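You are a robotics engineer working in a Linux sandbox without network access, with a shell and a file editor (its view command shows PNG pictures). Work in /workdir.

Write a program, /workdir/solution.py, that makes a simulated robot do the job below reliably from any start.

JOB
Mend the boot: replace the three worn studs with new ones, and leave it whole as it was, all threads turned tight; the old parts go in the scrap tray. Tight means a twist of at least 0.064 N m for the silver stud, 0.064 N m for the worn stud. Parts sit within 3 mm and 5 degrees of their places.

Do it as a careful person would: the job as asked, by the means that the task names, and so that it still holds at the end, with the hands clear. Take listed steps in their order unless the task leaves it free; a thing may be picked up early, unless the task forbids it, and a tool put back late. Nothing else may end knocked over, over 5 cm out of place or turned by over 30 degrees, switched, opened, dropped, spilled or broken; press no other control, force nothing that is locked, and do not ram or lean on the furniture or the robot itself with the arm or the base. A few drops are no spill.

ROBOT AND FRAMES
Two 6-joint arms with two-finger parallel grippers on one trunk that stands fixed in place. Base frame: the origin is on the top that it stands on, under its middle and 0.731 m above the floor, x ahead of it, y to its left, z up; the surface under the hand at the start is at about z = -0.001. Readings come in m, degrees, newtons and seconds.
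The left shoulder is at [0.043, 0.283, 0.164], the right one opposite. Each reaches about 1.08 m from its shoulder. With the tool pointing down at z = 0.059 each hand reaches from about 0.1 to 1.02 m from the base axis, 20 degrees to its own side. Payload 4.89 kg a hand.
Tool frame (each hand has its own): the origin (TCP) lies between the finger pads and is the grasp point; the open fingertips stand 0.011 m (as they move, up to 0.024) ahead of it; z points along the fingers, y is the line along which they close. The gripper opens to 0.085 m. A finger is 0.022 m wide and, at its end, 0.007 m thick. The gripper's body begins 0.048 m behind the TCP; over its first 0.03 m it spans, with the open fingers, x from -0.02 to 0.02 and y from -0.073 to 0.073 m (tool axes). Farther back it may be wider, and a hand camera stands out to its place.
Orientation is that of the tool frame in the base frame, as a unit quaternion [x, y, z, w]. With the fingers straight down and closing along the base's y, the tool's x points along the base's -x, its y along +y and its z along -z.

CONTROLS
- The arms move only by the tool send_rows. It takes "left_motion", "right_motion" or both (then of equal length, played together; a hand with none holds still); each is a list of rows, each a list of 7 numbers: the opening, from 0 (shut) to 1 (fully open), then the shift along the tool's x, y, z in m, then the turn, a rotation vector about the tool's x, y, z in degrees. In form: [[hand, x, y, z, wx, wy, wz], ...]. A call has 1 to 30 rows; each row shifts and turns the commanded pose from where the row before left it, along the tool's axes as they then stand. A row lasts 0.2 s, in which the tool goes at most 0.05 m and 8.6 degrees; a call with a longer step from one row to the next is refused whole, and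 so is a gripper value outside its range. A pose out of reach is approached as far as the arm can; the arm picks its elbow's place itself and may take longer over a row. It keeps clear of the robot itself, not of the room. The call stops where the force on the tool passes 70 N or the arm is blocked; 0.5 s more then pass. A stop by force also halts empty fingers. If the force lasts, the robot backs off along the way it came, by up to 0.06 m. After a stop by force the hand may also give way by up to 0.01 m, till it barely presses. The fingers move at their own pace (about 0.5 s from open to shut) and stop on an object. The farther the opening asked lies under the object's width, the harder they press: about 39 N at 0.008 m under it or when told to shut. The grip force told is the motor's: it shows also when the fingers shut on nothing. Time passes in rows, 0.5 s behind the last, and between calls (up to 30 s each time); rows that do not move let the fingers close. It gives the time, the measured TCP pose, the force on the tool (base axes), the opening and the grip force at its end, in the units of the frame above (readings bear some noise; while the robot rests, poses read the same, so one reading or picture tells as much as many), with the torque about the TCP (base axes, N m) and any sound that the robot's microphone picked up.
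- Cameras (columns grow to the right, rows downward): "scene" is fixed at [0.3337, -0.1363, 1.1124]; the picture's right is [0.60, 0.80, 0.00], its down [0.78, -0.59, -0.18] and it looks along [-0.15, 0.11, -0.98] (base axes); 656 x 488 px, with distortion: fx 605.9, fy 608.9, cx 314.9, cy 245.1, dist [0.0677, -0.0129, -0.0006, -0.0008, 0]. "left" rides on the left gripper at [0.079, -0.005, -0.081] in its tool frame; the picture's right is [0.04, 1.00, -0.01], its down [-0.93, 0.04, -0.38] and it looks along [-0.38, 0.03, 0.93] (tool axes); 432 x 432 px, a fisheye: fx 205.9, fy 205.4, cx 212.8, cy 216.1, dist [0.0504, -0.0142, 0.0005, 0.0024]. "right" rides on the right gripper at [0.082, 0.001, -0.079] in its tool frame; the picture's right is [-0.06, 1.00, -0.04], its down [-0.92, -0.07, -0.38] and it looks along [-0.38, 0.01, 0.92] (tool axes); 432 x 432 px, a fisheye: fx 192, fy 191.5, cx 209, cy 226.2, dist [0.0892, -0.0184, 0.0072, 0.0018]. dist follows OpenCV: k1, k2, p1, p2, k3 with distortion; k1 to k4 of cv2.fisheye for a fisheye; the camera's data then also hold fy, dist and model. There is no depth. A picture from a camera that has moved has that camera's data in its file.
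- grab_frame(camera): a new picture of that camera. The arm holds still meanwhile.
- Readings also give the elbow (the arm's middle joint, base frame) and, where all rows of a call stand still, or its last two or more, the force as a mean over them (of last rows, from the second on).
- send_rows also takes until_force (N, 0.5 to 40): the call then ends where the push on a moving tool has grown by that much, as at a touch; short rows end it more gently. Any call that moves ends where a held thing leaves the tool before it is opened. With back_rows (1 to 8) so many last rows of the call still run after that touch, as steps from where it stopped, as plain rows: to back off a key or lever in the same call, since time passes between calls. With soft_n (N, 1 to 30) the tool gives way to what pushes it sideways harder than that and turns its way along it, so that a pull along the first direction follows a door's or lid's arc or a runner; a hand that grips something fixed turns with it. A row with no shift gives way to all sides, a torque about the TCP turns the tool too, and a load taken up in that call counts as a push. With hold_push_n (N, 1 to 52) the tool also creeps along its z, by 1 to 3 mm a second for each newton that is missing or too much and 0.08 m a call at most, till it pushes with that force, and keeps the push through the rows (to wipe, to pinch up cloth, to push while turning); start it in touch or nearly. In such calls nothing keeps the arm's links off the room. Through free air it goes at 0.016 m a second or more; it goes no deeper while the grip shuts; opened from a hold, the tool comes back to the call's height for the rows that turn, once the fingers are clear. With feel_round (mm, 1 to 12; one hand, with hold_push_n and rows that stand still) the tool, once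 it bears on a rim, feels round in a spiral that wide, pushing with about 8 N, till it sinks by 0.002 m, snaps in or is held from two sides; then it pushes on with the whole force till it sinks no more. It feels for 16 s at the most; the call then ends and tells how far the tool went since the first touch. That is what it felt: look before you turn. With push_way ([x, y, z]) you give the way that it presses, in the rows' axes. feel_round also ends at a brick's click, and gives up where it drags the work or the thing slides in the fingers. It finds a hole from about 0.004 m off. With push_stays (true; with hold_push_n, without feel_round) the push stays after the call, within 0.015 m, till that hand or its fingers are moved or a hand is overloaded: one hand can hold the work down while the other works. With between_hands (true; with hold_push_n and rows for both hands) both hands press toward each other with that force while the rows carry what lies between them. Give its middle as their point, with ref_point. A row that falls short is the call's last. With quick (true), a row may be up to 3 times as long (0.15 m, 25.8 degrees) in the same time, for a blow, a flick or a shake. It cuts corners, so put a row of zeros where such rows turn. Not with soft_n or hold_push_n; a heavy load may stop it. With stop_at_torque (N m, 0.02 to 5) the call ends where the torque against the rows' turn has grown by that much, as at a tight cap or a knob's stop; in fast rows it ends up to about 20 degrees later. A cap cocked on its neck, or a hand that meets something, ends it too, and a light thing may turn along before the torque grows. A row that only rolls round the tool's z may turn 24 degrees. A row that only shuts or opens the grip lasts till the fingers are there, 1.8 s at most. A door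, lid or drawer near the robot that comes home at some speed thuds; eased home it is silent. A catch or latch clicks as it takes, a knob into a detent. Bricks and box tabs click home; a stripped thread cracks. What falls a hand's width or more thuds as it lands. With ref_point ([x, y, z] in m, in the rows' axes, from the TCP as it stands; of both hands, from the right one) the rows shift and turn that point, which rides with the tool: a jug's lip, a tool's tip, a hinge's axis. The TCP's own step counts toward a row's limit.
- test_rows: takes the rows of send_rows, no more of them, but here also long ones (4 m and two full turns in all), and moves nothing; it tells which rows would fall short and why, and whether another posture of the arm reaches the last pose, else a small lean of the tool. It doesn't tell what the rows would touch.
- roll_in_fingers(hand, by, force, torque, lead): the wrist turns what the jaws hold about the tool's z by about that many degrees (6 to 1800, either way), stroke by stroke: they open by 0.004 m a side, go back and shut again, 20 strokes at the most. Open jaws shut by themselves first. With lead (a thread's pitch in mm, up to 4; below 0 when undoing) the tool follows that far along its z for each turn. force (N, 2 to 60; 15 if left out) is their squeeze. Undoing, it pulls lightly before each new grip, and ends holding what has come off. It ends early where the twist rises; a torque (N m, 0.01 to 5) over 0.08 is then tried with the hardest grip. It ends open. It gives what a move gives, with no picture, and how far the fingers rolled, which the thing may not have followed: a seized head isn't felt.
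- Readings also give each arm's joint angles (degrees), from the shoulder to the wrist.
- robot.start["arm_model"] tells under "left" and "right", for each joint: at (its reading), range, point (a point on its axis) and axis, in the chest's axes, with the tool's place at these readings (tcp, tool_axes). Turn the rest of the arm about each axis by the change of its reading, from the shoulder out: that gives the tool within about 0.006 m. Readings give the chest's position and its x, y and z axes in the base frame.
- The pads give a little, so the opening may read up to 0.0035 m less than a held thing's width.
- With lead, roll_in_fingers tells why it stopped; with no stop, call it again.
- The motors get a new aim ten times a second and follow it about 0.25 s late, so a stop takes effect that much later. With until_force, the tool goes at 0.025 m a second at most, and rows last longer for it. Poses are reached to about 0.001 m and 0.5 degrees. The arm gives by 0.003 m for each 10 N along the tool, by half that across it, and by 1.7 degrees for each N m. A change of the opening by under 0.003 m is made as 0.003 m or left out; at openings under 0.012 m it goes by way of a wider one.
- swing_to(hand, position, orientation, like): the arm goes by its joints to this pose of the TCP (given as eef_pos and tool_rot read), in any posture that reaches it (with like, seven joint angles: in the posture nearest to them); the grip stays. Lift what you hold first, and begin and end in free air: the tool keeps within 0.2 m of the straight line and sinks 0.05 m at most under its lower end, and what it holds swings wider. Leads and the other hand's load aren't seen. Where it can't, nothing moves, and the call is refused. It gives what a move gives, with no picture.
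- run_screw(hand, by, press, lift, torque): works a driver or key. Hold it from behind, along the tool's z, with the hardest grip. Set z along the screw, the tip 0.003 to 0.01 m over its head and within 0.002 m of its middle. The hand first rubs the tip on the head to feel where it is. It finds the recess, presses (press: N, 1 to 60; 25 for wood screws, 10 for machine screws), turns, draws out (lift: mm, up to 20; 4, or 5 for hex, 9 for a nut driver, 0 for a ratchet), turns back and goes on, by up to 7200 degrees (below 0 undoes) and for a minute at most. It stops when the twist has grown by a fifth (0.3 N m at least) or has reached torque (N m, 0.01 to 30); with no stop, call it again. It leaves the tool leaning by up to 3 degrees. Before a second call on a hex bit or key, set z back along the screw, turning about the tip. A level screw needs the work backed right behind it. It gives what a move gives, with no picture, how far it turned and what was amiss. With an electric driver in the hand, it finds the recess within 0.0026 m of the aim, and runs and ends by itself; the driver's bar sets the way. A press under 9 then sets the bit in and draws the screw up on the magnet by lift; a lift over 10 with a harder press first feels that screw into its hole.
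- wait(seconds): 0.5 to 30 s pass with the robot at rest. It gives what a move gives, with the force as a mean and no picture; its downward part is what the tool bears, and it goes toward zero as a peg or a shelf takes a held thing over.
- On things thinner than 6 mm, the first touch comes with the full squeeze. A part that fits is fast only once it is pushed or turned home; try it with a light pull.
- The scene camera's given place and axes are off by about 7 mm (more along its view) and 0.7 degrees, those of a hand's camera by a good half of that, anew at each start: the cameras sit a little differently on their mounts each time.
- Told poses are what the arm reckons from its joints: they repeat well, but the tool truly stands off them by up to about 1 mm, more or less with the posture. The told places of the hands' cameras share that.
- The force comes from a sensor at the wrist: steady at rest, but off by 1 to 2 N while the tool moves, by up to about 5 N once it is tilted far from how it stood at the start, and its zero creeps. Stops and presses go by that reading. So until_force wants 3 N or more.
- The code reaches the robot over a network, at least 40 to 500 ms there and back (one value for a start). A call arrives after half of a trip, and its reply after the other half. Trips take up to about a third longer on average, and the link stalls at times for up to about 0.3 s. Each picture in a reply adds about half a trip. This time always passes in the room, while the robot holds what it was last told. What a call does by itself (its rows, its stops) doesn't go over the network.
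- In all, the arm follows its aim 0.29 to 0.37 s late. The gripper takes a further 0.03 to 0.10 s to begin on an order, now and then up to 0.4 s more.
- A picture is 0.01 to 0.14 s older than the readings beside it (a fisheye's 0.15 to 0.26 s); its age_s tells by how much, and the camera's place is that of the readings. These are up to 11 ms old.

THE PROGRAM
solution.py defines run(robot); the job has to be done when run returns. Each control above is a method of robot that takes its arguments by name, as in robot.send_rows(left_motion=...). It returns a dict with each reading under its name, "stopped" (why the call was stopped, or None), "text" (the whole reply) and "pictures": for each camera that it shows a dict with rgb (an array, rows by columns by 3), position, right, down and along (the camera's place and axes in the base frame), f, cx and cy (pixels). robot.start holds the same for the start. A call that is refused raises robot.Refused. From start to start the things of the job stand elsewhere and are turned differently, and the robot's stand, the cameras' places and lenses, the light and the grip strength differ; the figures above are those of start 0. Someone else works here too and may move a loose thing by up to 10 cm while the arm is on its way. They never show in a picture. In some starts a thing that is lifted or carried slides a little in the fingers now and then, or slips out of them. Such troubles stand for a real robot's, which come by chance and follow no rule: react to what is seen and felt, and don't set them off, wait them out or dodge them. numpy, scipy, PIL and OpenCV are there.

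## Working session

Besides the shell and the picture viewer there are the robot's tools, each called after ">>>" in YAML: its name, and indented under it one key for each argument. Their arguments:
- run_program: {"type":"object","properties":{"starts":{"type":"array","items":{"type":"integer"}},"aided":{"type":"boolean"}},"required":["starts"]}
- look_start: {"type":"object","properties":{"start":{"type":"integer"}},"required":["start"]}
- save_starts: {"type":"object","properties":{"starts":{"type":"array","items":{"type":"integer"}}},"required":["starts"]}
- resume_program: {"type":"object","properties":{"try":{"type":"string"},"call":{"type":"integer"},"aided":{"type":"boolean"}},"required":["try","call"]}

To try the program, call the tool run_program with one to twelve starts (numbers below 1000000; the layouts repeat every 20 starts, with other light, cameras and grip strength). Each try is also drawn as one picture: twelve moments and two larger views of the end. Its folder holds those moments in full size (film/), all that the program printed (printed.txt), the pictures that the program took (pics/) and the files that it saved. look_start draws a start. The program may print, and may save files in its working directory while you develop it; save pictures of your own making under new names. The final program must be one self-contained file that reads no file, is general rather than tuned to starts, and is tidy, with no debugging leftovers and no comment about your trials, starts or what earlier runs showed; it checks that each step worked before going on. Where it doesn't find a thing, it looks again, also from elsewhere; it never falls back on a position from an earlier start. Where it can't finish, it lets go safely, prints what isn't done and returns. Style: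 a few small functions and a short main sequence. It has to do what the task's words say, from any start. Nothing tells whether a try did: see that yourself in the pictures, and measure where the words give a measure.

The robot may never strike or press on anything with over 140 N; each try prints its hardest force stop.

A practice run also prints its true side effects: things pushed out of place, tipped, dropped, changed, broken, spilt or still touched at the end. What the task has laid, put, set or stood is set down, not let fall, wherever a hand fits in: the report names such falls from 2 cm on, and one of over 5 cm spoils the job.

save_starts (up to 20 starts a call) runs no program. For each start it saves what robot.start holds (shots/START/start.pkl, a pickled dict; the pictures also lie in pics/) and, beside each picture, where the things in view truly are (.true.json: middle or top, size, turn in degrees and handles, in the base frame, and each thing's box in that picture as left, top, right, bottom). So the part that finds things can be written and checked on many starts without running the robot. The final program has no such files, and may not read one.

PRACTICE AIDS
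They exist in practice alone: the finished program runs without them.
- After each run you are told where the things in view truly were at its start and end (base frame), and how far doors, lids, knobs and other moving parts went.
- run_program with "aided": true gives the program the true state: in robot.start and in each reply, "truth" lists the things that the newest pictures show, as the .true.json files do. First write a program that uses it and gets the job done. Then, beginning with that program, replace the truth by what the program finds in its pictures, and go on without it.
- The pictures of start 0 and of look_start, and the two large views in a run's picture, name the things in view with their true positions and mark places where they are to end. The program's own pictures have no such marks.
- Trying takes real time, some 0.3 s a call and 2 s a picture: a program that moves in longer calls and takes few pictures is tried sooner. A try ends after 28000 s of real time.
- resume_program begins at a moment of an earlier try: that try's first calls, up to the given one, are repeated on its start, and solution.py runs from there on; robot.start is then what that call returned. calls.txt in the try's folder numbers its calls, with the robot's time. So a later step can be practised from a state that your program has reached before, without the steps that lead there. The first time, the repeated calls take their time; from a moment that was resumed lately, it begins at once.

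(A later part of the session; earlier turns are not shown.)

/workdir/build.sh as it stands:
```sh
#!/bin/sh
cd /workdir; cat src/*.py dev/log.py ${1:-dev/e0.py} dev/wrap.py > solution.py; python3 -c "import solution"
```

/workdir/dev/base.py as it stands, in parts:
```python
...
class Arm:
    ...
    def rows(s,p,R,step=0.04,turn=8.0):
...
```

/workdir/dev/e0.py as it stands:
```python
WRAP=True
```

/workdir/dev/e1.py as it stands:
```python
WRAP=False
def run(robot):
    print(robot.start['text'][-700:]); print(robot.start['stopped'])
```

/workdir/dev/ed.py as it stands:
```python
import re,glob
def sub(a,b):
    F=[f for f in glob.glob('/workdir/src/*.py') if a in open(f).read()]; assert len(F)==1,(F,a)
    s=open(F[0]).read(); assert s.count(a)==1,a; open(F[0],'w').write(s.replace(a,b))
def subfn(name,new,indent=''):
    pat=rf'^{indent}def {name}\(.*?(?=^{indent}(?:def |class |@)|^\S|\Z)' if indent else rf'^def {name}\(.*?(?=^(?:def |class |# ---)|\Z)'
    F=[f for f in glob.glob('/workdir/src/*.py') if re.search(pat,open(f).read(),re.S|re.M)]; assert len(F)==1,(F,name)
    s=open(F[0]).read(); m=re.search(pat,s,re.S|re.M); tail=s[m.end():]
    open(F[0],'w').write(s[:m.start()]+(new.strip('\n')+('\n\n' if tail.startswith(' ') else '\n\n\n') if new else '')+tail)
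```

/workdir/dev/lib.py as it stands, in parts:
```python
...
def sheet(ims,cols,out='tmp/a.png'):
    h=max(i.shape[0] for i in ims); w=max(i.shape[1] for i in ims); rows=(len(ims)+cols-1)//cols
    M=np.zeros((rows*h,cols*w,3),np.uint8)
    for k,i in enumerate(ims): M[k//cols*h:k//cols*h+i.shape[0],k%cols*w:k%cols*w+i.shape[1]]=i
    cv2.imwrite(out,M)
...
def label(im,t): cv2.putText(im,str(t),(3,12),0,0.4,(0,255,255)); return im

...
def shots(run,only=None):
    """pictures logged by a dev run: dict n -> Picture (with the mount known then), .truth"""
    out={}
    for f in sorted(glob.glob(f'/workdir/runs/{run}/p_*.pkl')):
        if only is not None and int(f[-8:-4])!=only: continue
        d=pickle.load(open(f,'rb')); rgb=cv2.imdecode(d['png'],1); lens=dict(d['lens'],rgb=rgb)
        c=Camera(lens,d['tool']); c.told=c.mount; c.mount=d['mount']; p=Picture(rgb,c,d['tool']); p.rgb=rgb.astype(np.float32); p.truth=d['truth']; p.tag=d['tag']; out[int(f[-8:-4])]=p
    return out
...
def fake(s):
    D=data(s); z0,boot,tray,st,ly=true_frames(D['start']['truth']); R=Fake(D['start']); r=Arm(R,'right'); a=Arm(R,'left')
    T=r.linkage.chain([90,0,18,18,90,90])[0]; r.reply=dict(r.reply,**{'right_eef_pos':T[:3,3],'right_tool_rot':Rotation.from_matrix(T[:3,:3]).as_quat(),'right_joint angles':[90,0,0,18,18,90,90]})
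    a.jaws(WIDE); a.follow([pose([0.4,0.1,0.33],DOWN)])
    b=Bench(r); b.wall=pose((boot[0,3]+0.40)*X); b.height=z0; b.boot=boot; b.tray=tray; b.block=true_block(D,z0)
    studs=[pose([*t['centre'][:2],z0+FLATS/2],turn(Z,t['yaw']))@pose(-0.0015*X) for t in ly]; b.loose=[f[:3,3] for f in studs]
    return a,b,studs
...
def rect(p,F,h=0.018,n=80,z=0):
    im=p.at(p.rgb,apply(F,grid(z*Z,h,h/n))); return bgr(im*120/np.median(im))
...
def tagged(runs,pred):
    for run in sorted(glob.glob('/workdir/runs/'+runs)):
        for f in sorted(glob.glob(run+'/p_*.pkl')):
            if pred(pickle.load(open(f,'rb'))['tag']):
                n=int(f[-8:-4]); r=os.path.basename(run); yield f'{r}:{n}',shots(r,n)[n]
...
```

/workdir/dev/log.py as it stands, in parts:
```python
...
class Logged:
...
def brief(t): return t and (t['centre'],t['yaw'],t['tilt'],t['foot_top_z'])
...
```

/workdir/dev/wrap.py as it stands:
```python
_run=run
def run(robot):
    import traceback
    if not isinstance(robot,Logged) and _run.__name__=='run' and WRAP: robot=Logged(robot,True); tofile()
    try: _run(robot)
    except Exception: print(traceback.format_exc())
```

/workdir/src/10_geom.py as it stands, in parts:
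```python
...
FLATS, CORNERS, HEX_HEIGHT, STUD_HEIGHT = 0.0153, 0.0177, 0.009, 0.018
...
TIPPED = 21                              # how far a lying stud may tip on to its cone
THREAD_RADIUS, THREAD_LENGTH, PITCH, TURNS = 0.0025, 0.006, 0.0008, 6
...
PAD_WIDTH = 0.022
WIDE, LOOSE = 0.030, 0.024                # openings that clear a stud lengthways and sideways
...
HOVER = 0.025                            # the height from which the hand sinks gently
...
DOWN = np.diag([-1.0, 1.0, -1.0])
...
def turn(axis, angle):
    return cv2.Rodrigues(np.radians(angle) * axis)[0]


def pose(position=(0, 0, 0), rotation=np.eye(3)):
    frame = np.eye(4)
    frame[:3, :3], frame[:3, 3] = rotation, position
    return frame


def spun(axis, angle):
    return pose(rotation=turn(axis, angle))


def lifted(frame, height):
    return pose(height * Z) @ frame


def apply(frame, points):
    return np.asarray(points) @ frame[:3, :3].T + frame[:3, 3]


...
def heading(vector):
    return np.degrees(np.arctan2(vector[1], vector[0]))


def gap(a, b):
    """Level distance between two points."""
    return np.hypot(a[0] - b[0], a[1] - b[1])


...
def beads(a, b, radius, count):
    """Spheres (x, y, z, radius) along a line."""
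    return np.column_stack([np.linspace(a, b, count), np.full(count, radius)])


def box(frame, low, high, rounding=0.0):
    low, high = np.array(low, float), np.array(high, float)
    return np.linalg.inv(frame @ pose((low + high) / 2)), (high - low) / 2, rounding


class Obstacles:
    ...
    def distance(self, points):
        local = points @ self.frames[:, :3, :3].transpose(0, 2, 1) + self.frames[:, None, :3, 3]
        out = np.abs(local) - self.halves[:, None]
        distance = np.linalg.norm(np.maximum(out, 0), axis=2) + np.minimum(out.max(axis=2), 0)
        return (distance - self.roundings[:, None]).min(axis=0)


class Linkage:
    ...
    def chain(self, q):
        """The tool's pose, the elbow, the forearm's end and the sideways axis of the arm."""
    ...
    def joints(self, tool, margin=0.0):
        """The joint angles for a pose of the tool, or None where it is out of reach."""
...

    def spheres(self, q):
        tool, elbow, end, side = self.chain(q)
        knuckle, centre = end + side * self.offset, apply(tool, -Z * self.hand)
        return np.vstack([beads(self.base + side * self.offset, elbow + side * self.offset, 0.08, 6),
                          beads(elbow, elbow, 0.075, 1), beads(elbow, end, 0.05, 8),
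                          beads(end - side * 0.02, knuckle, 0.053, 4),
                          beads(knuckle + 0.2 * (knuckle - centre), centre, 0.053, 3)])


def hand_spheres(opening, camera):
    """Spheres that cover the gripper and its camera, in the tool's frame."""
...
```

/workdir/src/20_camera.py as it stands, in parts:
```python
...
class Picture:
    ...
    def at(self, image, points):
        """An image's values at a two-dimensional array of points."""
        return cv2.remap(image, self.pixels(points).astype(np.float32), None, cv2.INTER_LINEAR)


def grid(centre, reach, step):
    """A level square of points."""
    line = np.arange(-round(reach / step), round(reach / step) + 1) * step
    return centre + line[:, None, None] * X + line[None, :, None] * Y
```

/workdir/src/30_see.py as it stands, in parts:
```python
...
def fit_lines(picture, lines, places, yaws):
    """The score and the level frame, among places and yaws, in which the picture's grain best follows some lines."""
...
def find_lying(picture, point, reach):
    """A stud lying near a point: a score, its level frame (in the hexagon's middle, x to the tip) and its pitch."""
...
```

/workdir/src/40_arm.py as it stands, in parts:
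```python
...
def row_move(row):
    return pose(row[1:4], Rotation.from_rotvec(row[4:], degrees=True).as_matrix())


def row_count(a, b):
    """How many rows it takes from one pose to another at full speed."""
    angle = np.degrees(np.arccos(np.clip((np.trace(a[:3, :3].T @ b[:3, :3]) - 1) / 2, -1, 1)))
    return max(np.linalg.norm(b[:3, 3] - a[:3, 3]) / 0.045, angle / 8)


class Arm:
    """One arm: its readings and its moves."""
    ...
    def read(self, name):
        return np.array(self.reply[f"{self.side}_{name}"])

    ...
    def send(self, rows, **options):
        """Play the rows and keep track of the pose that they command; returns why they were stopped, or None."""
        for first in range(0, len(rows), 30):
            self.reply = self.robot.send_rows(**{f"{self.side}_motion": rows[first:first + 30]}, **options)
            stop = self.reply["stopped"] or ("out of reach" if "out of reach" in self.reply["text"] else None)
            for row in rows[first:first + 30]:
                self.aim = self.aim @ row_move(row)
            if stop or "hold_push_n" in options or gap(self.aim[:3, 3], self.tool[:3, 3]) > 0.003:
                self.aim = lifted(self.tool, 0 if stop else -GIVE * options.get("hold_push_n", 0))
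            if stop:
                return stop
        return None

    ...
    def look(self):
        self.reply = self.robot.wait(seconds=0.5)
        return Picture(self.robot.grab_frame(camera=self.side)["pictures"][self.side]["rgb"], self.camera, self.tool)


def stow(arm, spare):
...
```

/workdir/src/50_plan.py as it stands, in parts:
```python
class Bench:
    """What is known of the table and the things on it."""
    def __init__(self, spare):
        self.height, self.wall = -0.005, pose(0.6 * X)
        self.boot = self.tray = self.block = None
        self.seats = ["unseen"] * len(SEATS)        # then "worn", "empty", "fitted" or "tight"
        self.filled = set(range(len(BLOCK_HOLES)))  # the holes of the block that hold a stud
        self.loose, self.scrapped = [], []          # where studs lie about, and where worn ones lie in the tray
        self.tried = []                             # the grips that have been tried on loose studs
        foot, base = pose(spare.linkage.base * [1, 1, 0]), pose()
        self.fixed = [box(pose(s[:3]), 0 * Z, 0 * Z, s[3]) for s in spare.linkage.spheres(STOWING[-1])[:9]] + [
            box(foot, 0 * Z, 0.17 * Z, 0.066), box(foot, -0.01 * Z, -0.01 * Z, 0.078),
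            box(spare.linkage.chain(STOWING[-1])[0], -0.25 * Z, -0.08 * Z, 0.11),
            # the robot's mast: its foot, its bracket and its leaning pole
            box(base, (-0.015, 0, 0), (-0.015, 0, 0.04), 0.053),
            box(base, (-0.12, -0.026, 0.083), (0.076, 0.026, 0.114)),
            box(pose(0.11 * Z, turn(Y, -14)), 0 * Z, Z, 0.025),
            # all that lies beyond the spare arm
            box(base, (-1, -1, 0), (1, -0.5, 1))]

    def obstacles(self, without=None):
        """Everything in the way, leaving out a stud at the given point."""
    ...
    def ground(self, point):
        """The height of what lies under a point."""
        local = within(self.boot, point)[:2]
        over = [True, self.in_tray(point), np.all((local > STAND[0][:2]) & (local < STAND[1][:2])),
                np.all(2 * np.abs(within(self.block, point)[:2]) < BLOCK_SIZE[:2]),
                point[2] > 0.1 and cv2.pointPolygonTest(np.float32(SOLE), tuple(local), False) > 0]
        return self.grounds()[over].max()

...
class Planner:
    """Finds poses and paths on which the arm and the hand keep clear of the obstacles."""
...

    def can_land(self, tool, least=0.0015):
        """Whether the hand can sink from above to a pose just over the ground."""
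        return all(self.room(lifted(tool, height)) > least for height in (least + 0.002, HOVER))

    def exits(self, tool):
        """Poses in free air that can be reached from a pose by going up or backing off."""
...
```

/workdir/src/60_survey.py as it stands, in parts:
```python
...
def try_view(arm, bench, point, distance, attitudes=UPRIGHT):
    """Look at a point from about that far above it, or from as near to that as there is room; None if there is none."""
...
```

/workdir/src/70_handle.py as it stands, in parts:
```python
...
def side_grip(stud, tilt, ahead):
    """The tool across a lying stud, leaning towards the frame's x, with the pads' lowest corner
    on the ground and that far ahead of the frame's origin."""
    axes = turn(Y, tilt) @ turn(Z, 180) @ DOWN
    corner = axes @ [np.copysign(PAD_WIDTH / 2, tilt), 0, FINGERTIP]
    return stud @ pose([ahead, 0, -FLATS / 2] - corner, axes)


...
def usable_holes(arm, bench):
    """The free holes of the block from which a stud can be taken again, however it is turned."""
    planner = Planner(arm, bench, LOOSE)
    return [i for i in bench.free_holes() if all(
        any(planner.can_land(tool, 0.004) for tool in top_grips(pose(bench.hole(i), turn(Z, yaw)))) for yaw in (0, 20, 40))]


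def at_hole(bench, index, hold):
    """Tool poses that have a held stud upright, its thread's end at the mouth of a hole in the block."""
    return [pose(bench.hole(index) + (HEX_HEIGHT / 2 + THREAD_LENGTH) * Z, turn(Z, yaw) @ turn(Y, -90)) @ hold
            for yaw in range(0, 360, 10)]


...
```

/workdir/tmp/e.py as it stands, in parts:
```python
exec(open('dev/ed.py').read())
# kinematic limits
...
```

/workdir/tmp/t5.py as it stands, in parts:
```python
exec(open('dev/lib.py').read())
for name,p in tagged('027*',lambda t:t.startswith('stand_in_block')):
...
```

```bash
cd /workdir && F='  seat \|  twist\|torque grew\|  block \|inspect_seat\|  pull\|pushed\|turned\|view_box'; grep -v '^  #.*j6=[-0-9.]*\( STOP\)\?$' runs/027_start1/log.txt | grep -v "$F" | sed -n '/STATE/,$p' | cut -c1-190 | head -60; echo ======; grep -v '^  #.*j6=[-0-9.]*\( STOP\)\?$' runs/027_start16/log.txt | grep -v "$F" | sed -n '/STATE/,$p' | cut -c1-150 | head -24
```

```text
STATE ['worn', 'fitted', 'fitted', 'worn', 'worn', 'fitted'] {1} 2
  set down 0.005300660651730668
STATE ['empty', 'fitted', 'fitted', 'worn', 'worn', 'fitted'] {1} 2
  #174 picture take_new/fit_new
  new [-0.0004  0.0004  0.009 ] 0.61
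  mouth 6.566382280137617e-07
  tight -0.25
STATE ['tight', 'fitted', 'fitted', 'worn', 'worn', 'fitted'] set() 2
  #221 picture examine/clear_away
  examine [ 0.1774 -0.3394 -0.0002] -173 0 0.72 0.03
  pick 0.0 yaw 45 cost 2.5 touch -0.0006
  width 0.0115
Setback: the stud was missed
  #239 picture survey/take_stock
  #243 picture survey/take_stock
  #279 picture examine/take_stock
  examine [ 0.1349 -0.2223 -0.0002] 174 0 0.59 0.0
  #283 picture examine/take_stock
  examine [ 0.1756 -0.3223 -0.0002] 160 21 0.32 0.13
  #287 picture examine/take_stock
  examine [ 0.1795 -0.31    0.0178] 77 0 0.35 0.12
  #291 picture examine/take_stock
  examine [ 0.1799 -0.3103  0.0178] 83 0 0.33 0.01
  #295 picture search/take_stock
  #299 picture examine/search/take_stock
  examine [ 0.1021 -0.3035 -0.0002] 165 0 0.82 0.05
STATE ['tight', 'fitted', 'fitted', 'worn', 'worn', 'fitted'] set() 2
  #303 picture examine/clear_away
  examine [ 0.1021 -0.3038 -0.0002] 165 0 0.72 0.01
  pick 15.0 yaw 60 cost 2.88 touch -0.0004
  width 0.0213
STATE ['tight', 'fitted', 'fitted', 'worn', 'worn', 'fitted'] set() 2
  #332 picture examine/clear_away
  examine [ 0.1306 -0.2682 -0.0002] -159 0 0.69 0.01
  pick 0.0 yaw -180 cost 1.0 touch -0.0001
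  width 0.0176
STATE ['tight', 'fitted', 'fitted', 'worn', 'worn', 'fitted'] set() 2
  #352 picture examine/clear_away
  examine [ 0.1338 -0.2702 -0.0002] 178 21 0.48 0.03
  pick 0.0 yaw -180 cost 1.38 touch 0.0
  width 0.0176
Setback: there is no free place on the table
  #364 t=602.9/534 l3  p=[0.1332, -0.2695, 0.0677] F=[0.1, 0.3, -0.9] Tz=-0.01 w=0.0123 gf=0.1 j6=71.5 STOP >> stopped in row 3 (left hand): the held thing left the tool; the commanded pose 
Setback: stopped in row 3 (left hand): the held thing left the tool; the commanded pose is now the measured one
  #368 picture survey/take_stock
  #372 picture survey/take_stock
  #408 picture examine/take_stock
  examine [ 0.1349 -0.2225 -0.0002] 174 0 0.59 0.0
  #412 picture search/take_stock
  #416 picture examine/search/take_stock
  examine [ 0.126  -0.3204 -0.0002] 18 0 0.65 0.06
STATE ['tight', 'fitted', 'fitted', 'worn', 'worn', 'fitted'] set() 2
  #420 picture examine/clear_away
  examine [ 0.1257 -0.3206 -0.0002] 19 0 0.71 0.0
  pick 20.0 yaw -180 cost 0 touch 0.0003
  width 0.0176
  #430 picture stand_in_block/clear_away
  hole [0.0003 0.0007 0.    ] 1.35 tilt 70.0 0.0176
  hop 0 [-0.3  0.  -3.2]
STATE ['tight', 'fitted', 'fitted', 'worn', 'worn', 'fitted'] {2} 1
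======
STATE ['worn', 'fitted', 'fitted', 'worn', 'worn', 'fitted'] set() 3
  #139 picture examine/clear_away
  examine [ 0.2519 -0.3534  0.0226] 55 90 0.73 0.01
  pick 0.0 yaw -180 cost 1.0 touch -0.0001
  width 0.0152
Setback: a stud stood on end
  #159 picture survey/take_stock
  #195 picture examine/take_stock
  examine [ 0.1762 -0.1168  0.0046] -179 0 0.6 0.03
  #199 picture examine/take_stock
  examine [ 0.402  -0.1263  0.0046] -112 0 0.6 0.0
  #203 picture search/take_stock
  #207 picture examine/search/take_stock
  examine [ 0.3423 -0.1595  0.0176] -3 0 0.3 0.2
  #211 picture examine/search/take_stock
  examine [ 0.3399 -0.1593  0.0176] -7 0 0.28 0.01
  #215 picture search/take_stock
  #219 picture examine/search/take_stock
  examine [ 0.3673 -0.2444  0.0086] -10 0 0.34 0.06
  #223 picture search/take_stock
  #227 picture examine/search/take_stock
  examine [ 0.4286 -0.2522  0.0086] -97 0 0.32 0.05
  #231 picture search/take_stock
  #235 picture search/take_stock
```

```bash
cd /workdir && cat > tmp/t6.py <<'E'
exec(open('dev/lib.py').read())
import re
ims=[];ims2=[]
for run in sorted(glob.glob('runs/'+sys.argv[1])):
    L=open(run+'/log.txt').read().split('\n'); last=None
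    for i,l in enumerate(L):
        if l.startswith('  examine'):
            n=int(L[i-1].split()[0][1:]); v=[float(x) for x in re.findall(r'-?\d+\.?\d*',l)]
            p=shots(os.path.basename(run),n)[n]; pt=np.array(v[:3])
            t=min((t for t in p.truth if t['name'].endswith(' stud')),key=lambda t:np.linalg.norm(t['centre']-pt),default=None)
            real=t and np.linalg.norm(t['centre']-pt)<0.02
            dy=(v[3]-t['yaw']+180)%360-180 if real else 0
            bad=real and (v[5]<0.56 or abs(dy)>6 or (abs(t['tilt']-90)>10)!=(v[4]>0)) and t['tilt']>30
            if bad or (not real and v[5]>0.36):
                im=label(rect(p,pose(pt),0.025,80),f"{run.split('start')[1]}:{n} {v[5]} p{v[4]:.0f} h{p.eye[2]:.2f}")
                if real: cv2.putText(im,f"dyaw {dy:.0f} tilt {t['tilt']}",(3,150),0,0.4,(0,255,255))
                (ims if real else ims2).append(im)
sheet(ims+ims2,9); print(len(ims),len(ims2))
E
python3 tmp/t6.py '027*'
```

```text
27 25
```

View /workdir/tmp/a.png

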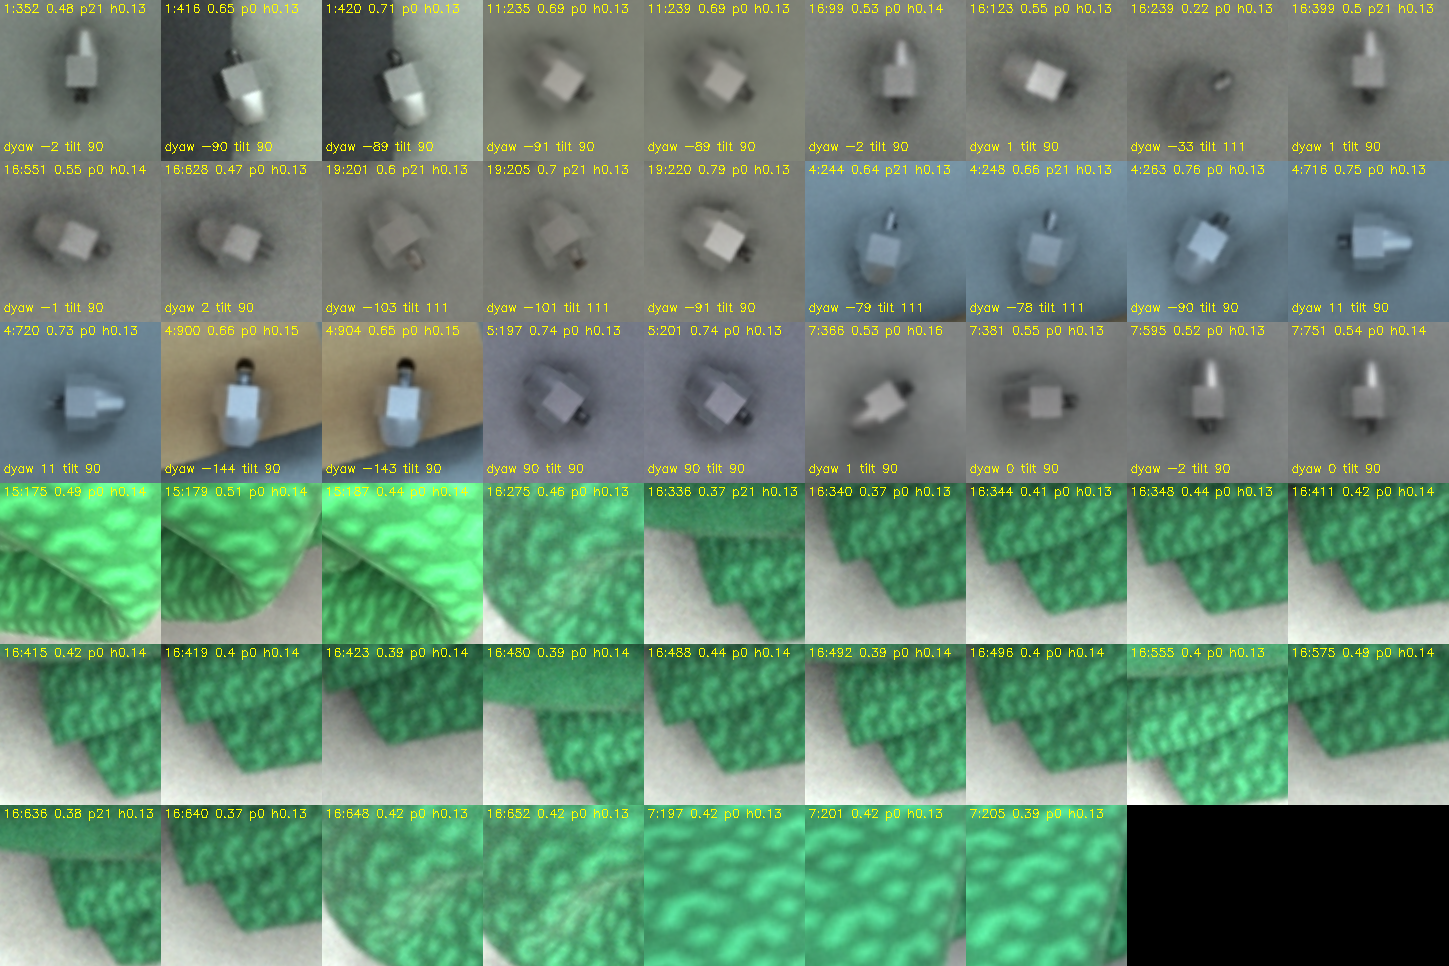

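```bash
cd /workdir && python3 - <<'E'
exec(open('dev/lib.py').read())
p=shots('027_start16',239)[239]
open('dev/e1.py','w').write('''WRAP=False
def run(robot):
    robot.start['pictures']=robot.grab_frame(camera='left')['pictures']
    robot=Logged(robot,False)
    arm,spare=Arm(robot,'left'),Arm(robot,'right'); bench=Bench(spare)
    arm.camera.mount=np.array(%s)
    bench.height=%f; bench.boot=np.array(%s); bench.tray=np.array(%s); bench.block=np.array(%s); bench.filled=set()
    pt=np.array([0.173,-0.277,bench.height+FLATS/2])
    for tilt,dist in ((0,0.13),(22,0.095)):
      for yaw in range(0,360,60):
        p=try_view(arm,bench,pt,dist,[(0,turn(Z,yaw)@DOWN@turn(Y,-tilt))])
        if p:
            s,F,pitch=find_lying(p,pt,0.014); print(tilt,yaw,p.eye-pt,round(s,2),F[:3,3],round(heading(F[:3,0])),pitch)
'''%((p.camera.mount.round(6).tolist(),)+(lambda a,b,s:(b.height,b.boot.round(5).tolist(),b.tray.round(5).tolist(),b.block.round(5).tolist()))(*fake(16))))
print([brief(t) for t in p.truth if t['name']=='silver stud' and t['tilt']>100])
E
./build.sh dev/e1.py
```

```text
[([0.17, -0.275, 0.005], 23.0, 111, [-0.01, 0.02])]
```

>>> resume_program:
  try: "027_start16"
  call: 238
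  aided: true

```text
start 16: the program ran to its end; ended at 304 s after 1 calls; force stops 0; side effects: none; picture: runs/031_start16/film.png
truly, at the start (base frame, m): silver stud middle [0.401, -0.128, 0.004], turned -113.0 degrees; silver stud middle [0.321, 0.016, 0.15], turned -94.0 degrees; silver stud middle [0.263, -0.106, 0.15], turned -94.0 degrees; silver stud middle [0.252, -0.354, 0.021], turned 27.0 degrees; silver stud middle [0.174, -0.117, 0.004], turned 180.0 degrees; silver stud middle [0.308, -0.169, 0.15], turned -94.0 degrees; worn stud middle [0.28, 0.019, 0.15], turned -94.0 degrees; worn stud middle [0.321, -0.11, 0.15], turned -94.0 degrees; worn stud middle [0.262, -0.166, 0.15], turned -94.0 degrees; scrap tray top [0.386, -0.299, 0.001], turned -97.0 degrees; rugby boot middle [0.294, -0.08, 0.07], turned -94.0 degrees
truly, at the end (base frame, m): silver stud middle [0.401, -0.128, 0.004], turned -113.0 degrees; silver stud middle [0.263, -0.106, 0.15], turned -94.0 degrees; silver stud middle [0.17, -0.275, 0.005], turned 23.0 degrees; silver stud middle [0.174, -0.117, 0.004], turned 180.0 degrees; scrap tray top [0.386, -0.299, 0.001], turned -97.0 degrees; stud block middle [0.253, -0.355, 0.006], turned -75.0 degrees; scrap tray middle [0.386, -0.299, 0.008], turned -97.0 degrees; rugby boot middle [0.294, -0.08, 0.07], turned -94.0 degrees
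Traceback (most recent call last):
  File "solution.py", line 1389, in run
    try: _run(robot)
         ~~~~^^^^^^^
  File "solution.py", line 1376, in run
    arm,spare=Arm(robot,'left'),Arm(robot,'right'); bench=Bench(spare)
                                ~~~^^^^^^^^^^^^^^^
  File "solution.py", line 444, in __init__
    self.camera = Camera(robot.start["pictures"][side], self.tool)
                         ~~~~~~~~~~~~~~~~~~~~~~~^^^^^^
KeyError: 'right'
```

```bash
cd /workdir && sed -i "s/robot.start\['pictures'\]=robot.grab_frame(camera='left')\['pictures'\]/robot.start['pictures']={k:robot.grab_frame(camera=k)['pictures'][k] for k in ('left','right')}/" dev/e1.py && ./build.sh dev/e1.py
```

```text
(no output)
```

>>> resume_program:
  try: "027_start16"
  call: 238
  aided: true

```text
start 16: the program ran to its end; ended at 385 s after 54 calls; force stops 0; side effects: none; picture: runs/032_start16/film.png
truly, at the start (base frame, m): silver stud middle [0.401, -0.128, 0.004], turned -113.0 degrees; silver stud middle [0.321, 0.016, 0.15], turned -94.0 degrees; silver stud middle [0.263, -0.106, 0.15], turned -94.0 degrees; silver stud middle [0.252, -0.354, 0.021], turned 27.0 degrees; silver stud middle [0.174, -0.117, 0.004], turned 180.0 degrees; silver stud middle [0.308, -0.169, 0.15], turned -94.0 degrees; worn stud middle [0.28, 0.019, 0.15], turned -94.0 degrees; worn stud middle [0.321, -0.11, 0.15], turned -94.0 degrees; worn stud middle [0.262, -0.166, 0.15], turned -94.0 degrees; scrap tray top [0.386, -0.299, 0.001], turned -97.0 degrees; rugby boot middle [0.294, -0.08, 0.07], turned -94.0 degrees
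truly, at the end (base frame, m): silver stud middle [0.401, -0.128, 0.004], turned -113.0 degrees; silver stud middle [0.321, 0.016, 0.15], turned -94.0 degrees; silver stud middle [0.17, -0.275, 0.005], turned 23.0 degrees; worn stud middle [0.28, 0.019, 0.15], turned -94.0 degrees; scrap tray top [0.386, -0.299, 0.001], turned -97.0 degrees; stud block middle [0.253, -0.355, 0.006], turned -75.0 degrees; scrap tray middle [0.386, -0.299, 0.008], turned -97.0 degrees; rugby boot middle [0.294, -0.08, 0.07], turned -94.0 degrees
  #4 picture 
0 0 [-0.0002 -0.0266  0.1305] 0.51 [ 0.1695 -0.2733  0.0046] -58 21
  #8 picture 
0 60 [-0.026  -0.0262  0.1301] 0.61 [ 0.1699 -0.2734  0.0046] -54 21
  #13 picture 
0 120 [-0.0006 -0.0005  0.1299] 0.53 [ 0.1698 -0.2737  0.0046] -54 21
  #17 picture 
0 180 [-0.     -0.0009  0.1301] 0.63 [ 0.1696 -0.2734  0.0046] -54 21
  #21 picture 
0 240 [0.0318 0.0318 0.1601] 0.37 [ 0.1746 -0.273   0.0046] -51 0
  #25 picture 
0 300 [-0.     -0.0008  0.1304] 0.44 [ 0.1693 -0.2737  0.0046] -58 21
  #29 picture 
22 0 [-0.0004 -0.0009  0.165 ] 0.39 [ 0.1693 -0.2736  0.0046] -55 21
  #33 picture 
22 60 [-0.0331 -0.0008  0.1651] 0.63 [ 0.1699 -0.2737  0.0046] -54 21
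  #38 picture 
22 120 [ 0.0002 -0.0008  0.0953] 0.57 [ 0.1699 -0.2734  0.0046] -58 21
  #42 picture 
22 180 [-0.0001 -0.0011  0.0957] 0.66 [ 0.1699 -0.2734  0.0046] -56 21
  #48 picture 
22 240 [-0.0003  0.0327  0.1647] 0.4 [ 0.1692 -0.2741  0.0046] -49 21
  #52 picture 
22 300 [-0.0006 -0.0006  0.0956] 0.45 [ 0.1692 -0.2732  0.0046] -54 21
```

```bash
cd /workdir && cat > tmp/t7.py <<'E'
exec(open('dev/lib.py').read())
import time
def find_lying2(picture, point, reach):
    a, b, h, r = CORNERS / 4, FLATS / 2, HEX_HEIGHT / 2, THREAD_RADIUS
    foot, tip = -h - THREAD_LENGTH, STUD_HEIGHT - h
    flank = np.array([((h, a, b), (-h, a, b)), ((h, 2 * a, 0), (-h, 2 * a, 0)), ((h, 0, b), (h, a, b)),
                      ((-h, 0, b), (-h, a, b)), ((-h, a, b), (-h, 2 * a, 0)), ((-h, a, -b), (-h, 2 * a, 0)),
                      ((-h, r, 0), (foot, r, 0)), ((h, 0.0074, 0), (tip - 0.001, 0.0048, 0)),
                      ((tip, 0.003, 0.002), (tip, 0, 0.003))])
    lines, fits = np.vstack([flank, flank * (1 - 2 * Y)]), []
    for pitch in (0,TIPPED):
      _, rough = fit_lines(picture, lines@ turn(Y, pitch).T, grid(point, reach, 0.0008), range(0, 360, 8))
      for flip in (0,180):
        score, frame = fit_lines(picture, lines @ turn(Y, pitch).T, grid(rough[:3, 3], 0.0045, 0.00025),
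                                 heading(rough[:3, 0]) + flip + np.arange(-9, 10, 1.5))
        ends = picture.at(picture.light + picture.warm, apply(frame, np.outer([6.5, 8.5, -6.5, -8.5], X / 1000))[None])
        fits.append((round(score + 0.08 * np.tanh(ends[0] @ [2, 2, -2, -2]),2),round(heading(frame[:3,0])), ((frame[:2,3]-point[:2])*1000).round(1).tolist()))
    return fits
for name,p in itertools.chain(tagged('027*',lambda t:t.startswith('examine')),tagged('032*',lambda t:True)):
    t=min((t for t in p.truth if t['name'].endswith(' stud')),key=lambda t:gap(t['centre'],p.eye),default=None)
    if not t or gap(t['centre'],p.eye)>0.05 or t['tilt']<30: continue
    pt=np.array([*t['centre'][:2],t['centre'][2]-0.001*(t['tilt']>100)])
    f=find_lying2(p,pt,0.014); l=max(f[:2]); q=max(f[2:])
    if t['tilt']>100 or l[0]-q[0]<0.08: print(name,t['tilt'],[tuple(map(str,x)) for x in (l,q)],(p.eye-pt).round(3))
E
time python3 tmp/t7.py
```

```text
027_start1:98 90 [('0.61', '176', '[1.8, -0.3]'), ('0.53', '176', '[4.5, -0.5]')] [ 0.009 -0.004  0.129]
027_start1:352 90 [('0.45', '178', '[2.1, 4.5]'), ('0.39', '-3', '[-0.8, 0.2]')] [0.001 0.    0.131]
027_start1:544 90 [('0.58', '174', '[1.8, 0.0]'), ('0.53', '176', '[4.3, -0.5]')] [ 0.002 -0.001  0.131]
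027_start16:207 90 [('0.45', '-13', '[0.8, 1.6]'), ('0.53', '66', '[0.2, 0.0]')] [-0.029 -0.036  0.161]
027_start16:239 111 [('0.31', '-63', '[-1.0, -0.6]'), ('0.38', '-53', '[-0.3, 1.0]')] [-0.001 -0.002  0.131]
027_start16:399 90 [('0.48', '-179', '[2.3, 0.3]'), ('0.49', '-179', '[4.8, 0.3]')] [0.003 0.001 0.131]
027_start16:709 90 [('0.57', '-114', '[0.8, 1.6]'), ('0.5', '-114', '[1.8, 4.0]')] [0.001 0.002 0.131]
027_start19:201 111 [('0.35', '-146', '[1.7, 0.3]'), ('0.6', '-146', '[2.4, 0.8]')] [-0.003 -0.001  0.131]
027_start19:205 111 [('0.41', '-146', '[-0.3, -0.5]'), ('0.7', '-146', '[1.8, 0.8]')] [0.002 0.    0.131]
027_start4:244 111 [('0.43', '-13', '[1.8, 0.0]'), ('0.64', '-14', '[-0.5, 0.6]')] [-0.003  0.001  0.131]
027_start4:248 111 [('0.52', '-13', '[1.6, -0.2]'), ('0.68', '-11', '[-0.5, 0.3]')] [-0.001 -0.     0.13 ]
027_start7:366 90 [('0.53', '-59', '[-0.8, 1.1]'), ('0.51', '-61', '[-2.0, 2.4]')] [ 0.001 -0.     0.16 ]
027_start7:381 90 [('0.55', '-89', '[0.0, 1.9]'), ('0.49', '-88', '[0.0, 4.3]')] [ 0.    -0.001  0.13 ]
027_start7:637 90 [('0.62', '179', '[2.2, -0.6]'), ('0.55', '2', '[-1.0, -0.8]')] [-0.    -0.001  0.131]
032_start16:4 111 [('0.39', '-59', '[0.0, 1.3]'), ('0.51', '-58', '[-0.5, 1.8]')] [ 0.003 -0.029  0.131]
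032_start16:8 111 [('0.56', '-56', '[1.3, 0.2]'), ('0.61', '-54', '[0.0, 1.8]')] [-0.023 -0.028  0.131]
032_start16:13 111 [('0.45', '-56', '[0.8, -0.2]'), ('0.54', '-53', '[-0.3, 1.6]')] [ 0.002 -0.002  0.131]
032_start16:17 111 [('0.52', '-54', '[0.8, 0.2]'), ('0.63', '-53', '[-0.3, 1.8]')] [ 0.003 -0.003  0.131]
032_start16:21 111 [('0.37', '-51', '[4.5, 1.9]'), ('0.36', '-56', '[-0.8, 1.4]')] [0.035 0.03  0.161]
032_start16:25 111 [('0.3', '-56', '[0.8, -0.6]'), ('0.43', '-58', '[-0.5, 1.4]')] [ 0.003 -0.003  0.131]
032_start16:29 111 [('0.35', '-66', '[4.0, 0.6]'), ('0.42', '-53', '[-0.8, 1.4]')] [ 0.003 -0.003  0.166]
032_start16:33 111 [('0.49', '115', '[1.1, -0.8]'), ('0.63', '-54', '[0.0, 1.4]')] [-0.03  -0.003  0.166]
032_start16:38 111 [('0.5', '-58', '[1.3, -0.6]'), ('0.57', '-56', '[0.0, 1.4]')] [ 0.003 -0.003  0.096]
032_start16:42 111 [('0.51', '-56', '[1.3, -0.3]'), ('0.63', '-58', '[0.0, 1.6]')] [ 0.003 -0.003  0.096]
032_start16:48 111 [('0.39', '141', '[3.0, 0.2]'), ('0.43', '-54', '[-0.8, 0.8]')] [0.003 0.031 0.165]
032_start16:52 111 [('0.31', '-56', '[-0.8, 1.8]'), ('0.42', '-54', '[-0.8, 1.8]')] [ 0.002 -0.003  0.096]
real	2m56.844s
user	2m33.379s
sys	0m34.288s
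```

```bash
cd /workdir && grep -B6 -m1 'the stud was missed' runs/027_start1/log.txt | cut -c1-200; cat > dev/e1.py <<'E'
WRAP=False
def run(robot):
    print([brief(t) for t in robot.grab_frame(camera='left')['truth'] if t['name']=='silver stud' and t['tilt']>30])
E
./build.sh dev/e1.py
```

```text
  #224 t=401.4/378 l20  p=[0.361, 0.0508, 0.2987] F=[0.0, 0.0, -0.1] Tz=0.01 w=0.0305 gf=0.2 j6=34.5
  #228 t=407.6/381 l25  p=[0.1769, -0.339, 0.0416] F=[-0.1, 0.8, -0.3] Tz=0.01 w=0.0305 gf=0.1 j6=-56.7
  #229 t=411.0/383 l15 {'until_force': 3.5} p=[0.1767, -0.339, 0.0153] F=[-0.2, 0.0, -0.1] Tz=-0.01 w=0.0305 gf=0.0 j6=-56.7 STOP
  pick 0.0 yaw 45 cost 2.5 touch -0.0006
  #230 t=413.5/385 l6  p=[0.1769, -0.3389, 0.0162] F=[-0.32, 0.47, 1.47] Tz=-0.01 w=0.0115 gf=0.0 j6=-56.6
  width 0.0115
Setback: the stud was missed
```

>>> resume_program:
  try: "027_start1"
  call: 228
  aided: true

```text
start 1: the program ran to its end; ended at 408 s after 1 calls; force stops 0; side effects: none; picture: runs/033_start1/film.png
truly, at the start (base frame, m): silver stud middle [0.133, -0.222, -0.001], turned 175.0 degrees; silver stud middle [0.284, 0.101, 0.145], turned -91.0 degrees; silver stud middle [0.232, -0.024, 0.145], turned -91.0 degrees; silver stud middle [0.213, -0.246, 0.016], turned 114.0 degrees; silver stud middle [0.176, -0.339, -0.001], turned -174.0 degrees; silver stud middle [0.28, -0.085, 0.145], turned -91.0 degrees; worn stud middle [0.243, 0.102, 0.145], turned -91.0 degrees; worn stud middle [0.29, -0.025, 0.145], turned -91.0 degrees; worn stud middle [0.234, -0.084, 0.145], turned -91.0 degrees; scrap tray top [0.321, -0.255, -0.004], turned -88.0 degrees; rugby boot middle [0.261, 0.003, 0.065], turned -91.0 degrees
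truly, at the end (base frame, m): silver stud middle [0.133, -0.222, -0.001], turned 175.0 degrees; silver stud middle [0.286, 0.1, 0.145], turned -91.0 degrees; silver stud middle [0.233, -0.025, 0.145], turned -91.0 degrees; silver stud middle [0.245, 0.101, 0.145], turned 101.0 degrees; silver stud middle [0.118, -0.312, -0.001], turned 166.0 degrees; silver stud middle [0.281, -0.086, 0.145], turned -91.0 degrees; worn stud middle [0.319, -0.236, 0.008], turned 120.0 degrees; worn stud middle [0.291, -0.026, 0.145], turned -91.0 degrees; worn stud middle [0.235, -0.085, 0.145], turned -91.0 degrees; scrap tray top [0.321, -0.255, -0.004], turned -88.0 degrees; stud block middle [0.213, -0.246, 0.001], turned -103.0 degrees; scrap tray middle [0.321, -0.255, 0.003], turned -88.0 degrees; rugby boot middle [0.263, 0.003, 0.065], turned -91.0 degrees
[([0.133, -0.222, -0.001], 175.0, 90, [-0.008, 0.007]), ([0.128, -0.317, -0.001], 164.0, 90, [-0.008, 0.007])]
```

```bash
cd /workdir && cp -r src tmp/src_027 && cat > tmp/ed1.py <<'E'
exec(open('dev/ed.py').read())
subfn('spheres','''
    def spheres(self, q):
        """Spheres that cover the links, which reach well beyond their joints."""
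        tool, elbow, end, side = self.chain(q)
        knuckle, centre = end + side * self.offset, apply(tool, -Z * self.hand)
        return np.vstack([beads(self.base + side * self.offset, elbow + side * self.offset, 0.085, 6),
                          beads(elbow, elbow, 0.08, 1), beads(elbow, end + 0.08 * (end - elbow), 0.066, 10),
                          beads(end - side * 0.03, knuckle + side * 0.02, 0.058, 5),
                          beads(knuckle + 0.3 * (knuckle - centre), centre, 0.058, 4)])
''','    ')
subfn('room','''
    def room(self, tool, q=None, slack=0.0):
        """The least clearance in a pose, with the fingers taken as that much higher; negative out of reach."""
        q = self.arm.linkage.joints(tool) if q is None else q
        if q is None:
            return -1.0
        hand = apply(tool, self.hand[:, :3]) + np.outer(self.hand[:, 2] > -0.01, slack * Z)
        links = self.arm.linkage.spheres(q)
        return (self.obstacles.distance(np.vstack([hand, links[:, :3]])) - [*self.hand[:, 3], *links[:, 3]]).min()
''','    ')
subfn('can_land','''
    def can_land(self, tool, least=0.0015):
        """Whether the hand can sink from above to a pose with its fingers on the ground."""
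        return self.room(tool, slack=least + 0.002) > least and self.room(lifted(tool, HOVER)) > least
''','    ')
sub('''            # all that lies beyond the spare arm
            box(base, (-1, -1, 0), (1, -0.5, 1))]''','''            # all that lies to either side of the work space
            box(base, (-1, -1, 0), (1, -0.5, 1)), box(base, (0.18, 0.38, 0), (1, 1, 0.15))]''')
sub('''            stop = self.reply["stopped"] or ("out of reach" if "out of reach" in self.reply["text"] else None)
            for row in rows[first:first + 30]:
                self.aim = self.aim @ row_move(row)
''','''            stop = self.reply["stopped"] or ("out of reach" if "out of reach" in self.reply["text"] else None)
            for row in rows[first:first + 30]:
                self.aim = self.aim @ row_move(row)
            if not stop and "until_force" in options and self.tool[2, 3] > self.aim[2, 3] + 0.002:
                stop = "a touch"  # one that comes after the last row is not told
''')
sub('''        self.reply = self.robot.wait(seconds=0.5)
''','''        self.reply = self.robot.wait(seconds=0.5)
        if row_count(self.aim, self.tool) > 0.05:
            self.aim = self.tool
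''')
E
python3 tmp/ed1.py; cat > tmp/feas.py <<'E'
exec(open('dev/lib.py').read())
for s in range(20):
    a,b,studs=fake(s); b.filled=set()
    b.scrapped=[apply(b.tray,[x,0,0.018]) for x in (-0.02,0.02)]
    P=Planner(a,b,LOOSE); holes=usable_holes(a,b); out=[]
    for tilt in (20,25,30,60):
        ahead = PAD_WIDTH * np.cos(np.radians(tilt)) - (HEX_HEIGHT + THREAD_LENGTH) / 2
        hold = side_grip(pose(), tilt, ahead) @ spun(Z, 180 * (tilt > 45))
        out.append([sum(P.can_land(lifted(t,-0.003),m) for i in holes for t in at_hole(b,i,hold)) for m in (0.003,0.006,0.009)]+
                   [''.join(str(int(Planner(a,b,LOOSE,f[:3,3]).can_land(f@hold))) for f in studs)])
    print(s,holes,' | '.join(' '.join(map(str,o)) for o in out))
E
time python3 tmp/feas.py
```

```text
0 [0, 1, 2] 7 7 3 01 | 15 10 10 01 | 35 32 30 01 | 61 60 58 00
1 [0, 1, 2] 0 0 0 10 | 2 0 0 10 | 15 10 7 00 | 50 47 43 00
2 [0, 1, 2] 6 6 3 11 | 11 7 7 11 | 28 25 20 11 | 58 55 55 01
3 [0, 1, 2] 4 3 3 01 | 8 5 4 01 | 20 20 19 01 | 55 54 47 01
4 [0, 1, 2] 0 0 0 00 | 1 0 0 00 | 10 7 4 00 | 57 52 49 00
5 [1, 2] 2 1 1 01 | 8 5 4 01 | 19 13 11 01 | 44 44 44 00
6 [0, 1, 2] 4 3 0 01 | 10 8 7 00 | 31 26 20 00 | 52 51 50 00
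7 [0, 1, 2] 4 3 1 00 | 13 10 8 00 | 31 26 25 00 | 61 60 60 00
8 [1, 2] 0 0 0 00 | 2 1 0 00 | 14 10 8 00 | 41 41 39 00
9 [0, 1, 2] 3 2 0 11 | 3 2 2 01 | 24 15 12 01 | 63 61 59 00
10 [0, 1, 2] 0 0 0 00 | 2 1 1 10 | 17 13 9 10 | 40 35 35 10
11 [1, 2] 2 0 0 01 | 5 3 1 01 | 23 22 18 01 | 41 39 38 01
12 [0, 1, 2] 3 2 1 00 | 11 9 5 00 | 33 31 24 00 | 55 51 50 00
13 [0, 1, 2] 1 1 0 10 | 6 5 2 00 | 27 21 15 00 | 56 52 50 00
14 [0, 1, 2] 3 2 0 10 | 11 6 4 10 | 34 27 22 10 | 66 66 65 10
15 [0, 1, 2] 4 3 1 01 | 10 8 7 00 | 30 25 19 00 | 55 55 50 00
16 [0, 1, 2] 0 0 0 00 | 0 0 0 00 | 9 6 5 00 | 25 22 22 00
17 [0, 1, 2] 0 0 0 01 | 1 0 0 01 | 13 10 7 01 | 56 52 50 01
18 [0, 1, 2] 8 6 2 10 | 13 12 11 10 | 34 30 27 10 | 55 53 51 00
19 [0, 1, 2] 0 0 0 10 | 7 5 4 10 | 31 27 23 10 | 63 60 59 00
real	0m8.668s
user	0m8.590s
sys	0m0.192s
```

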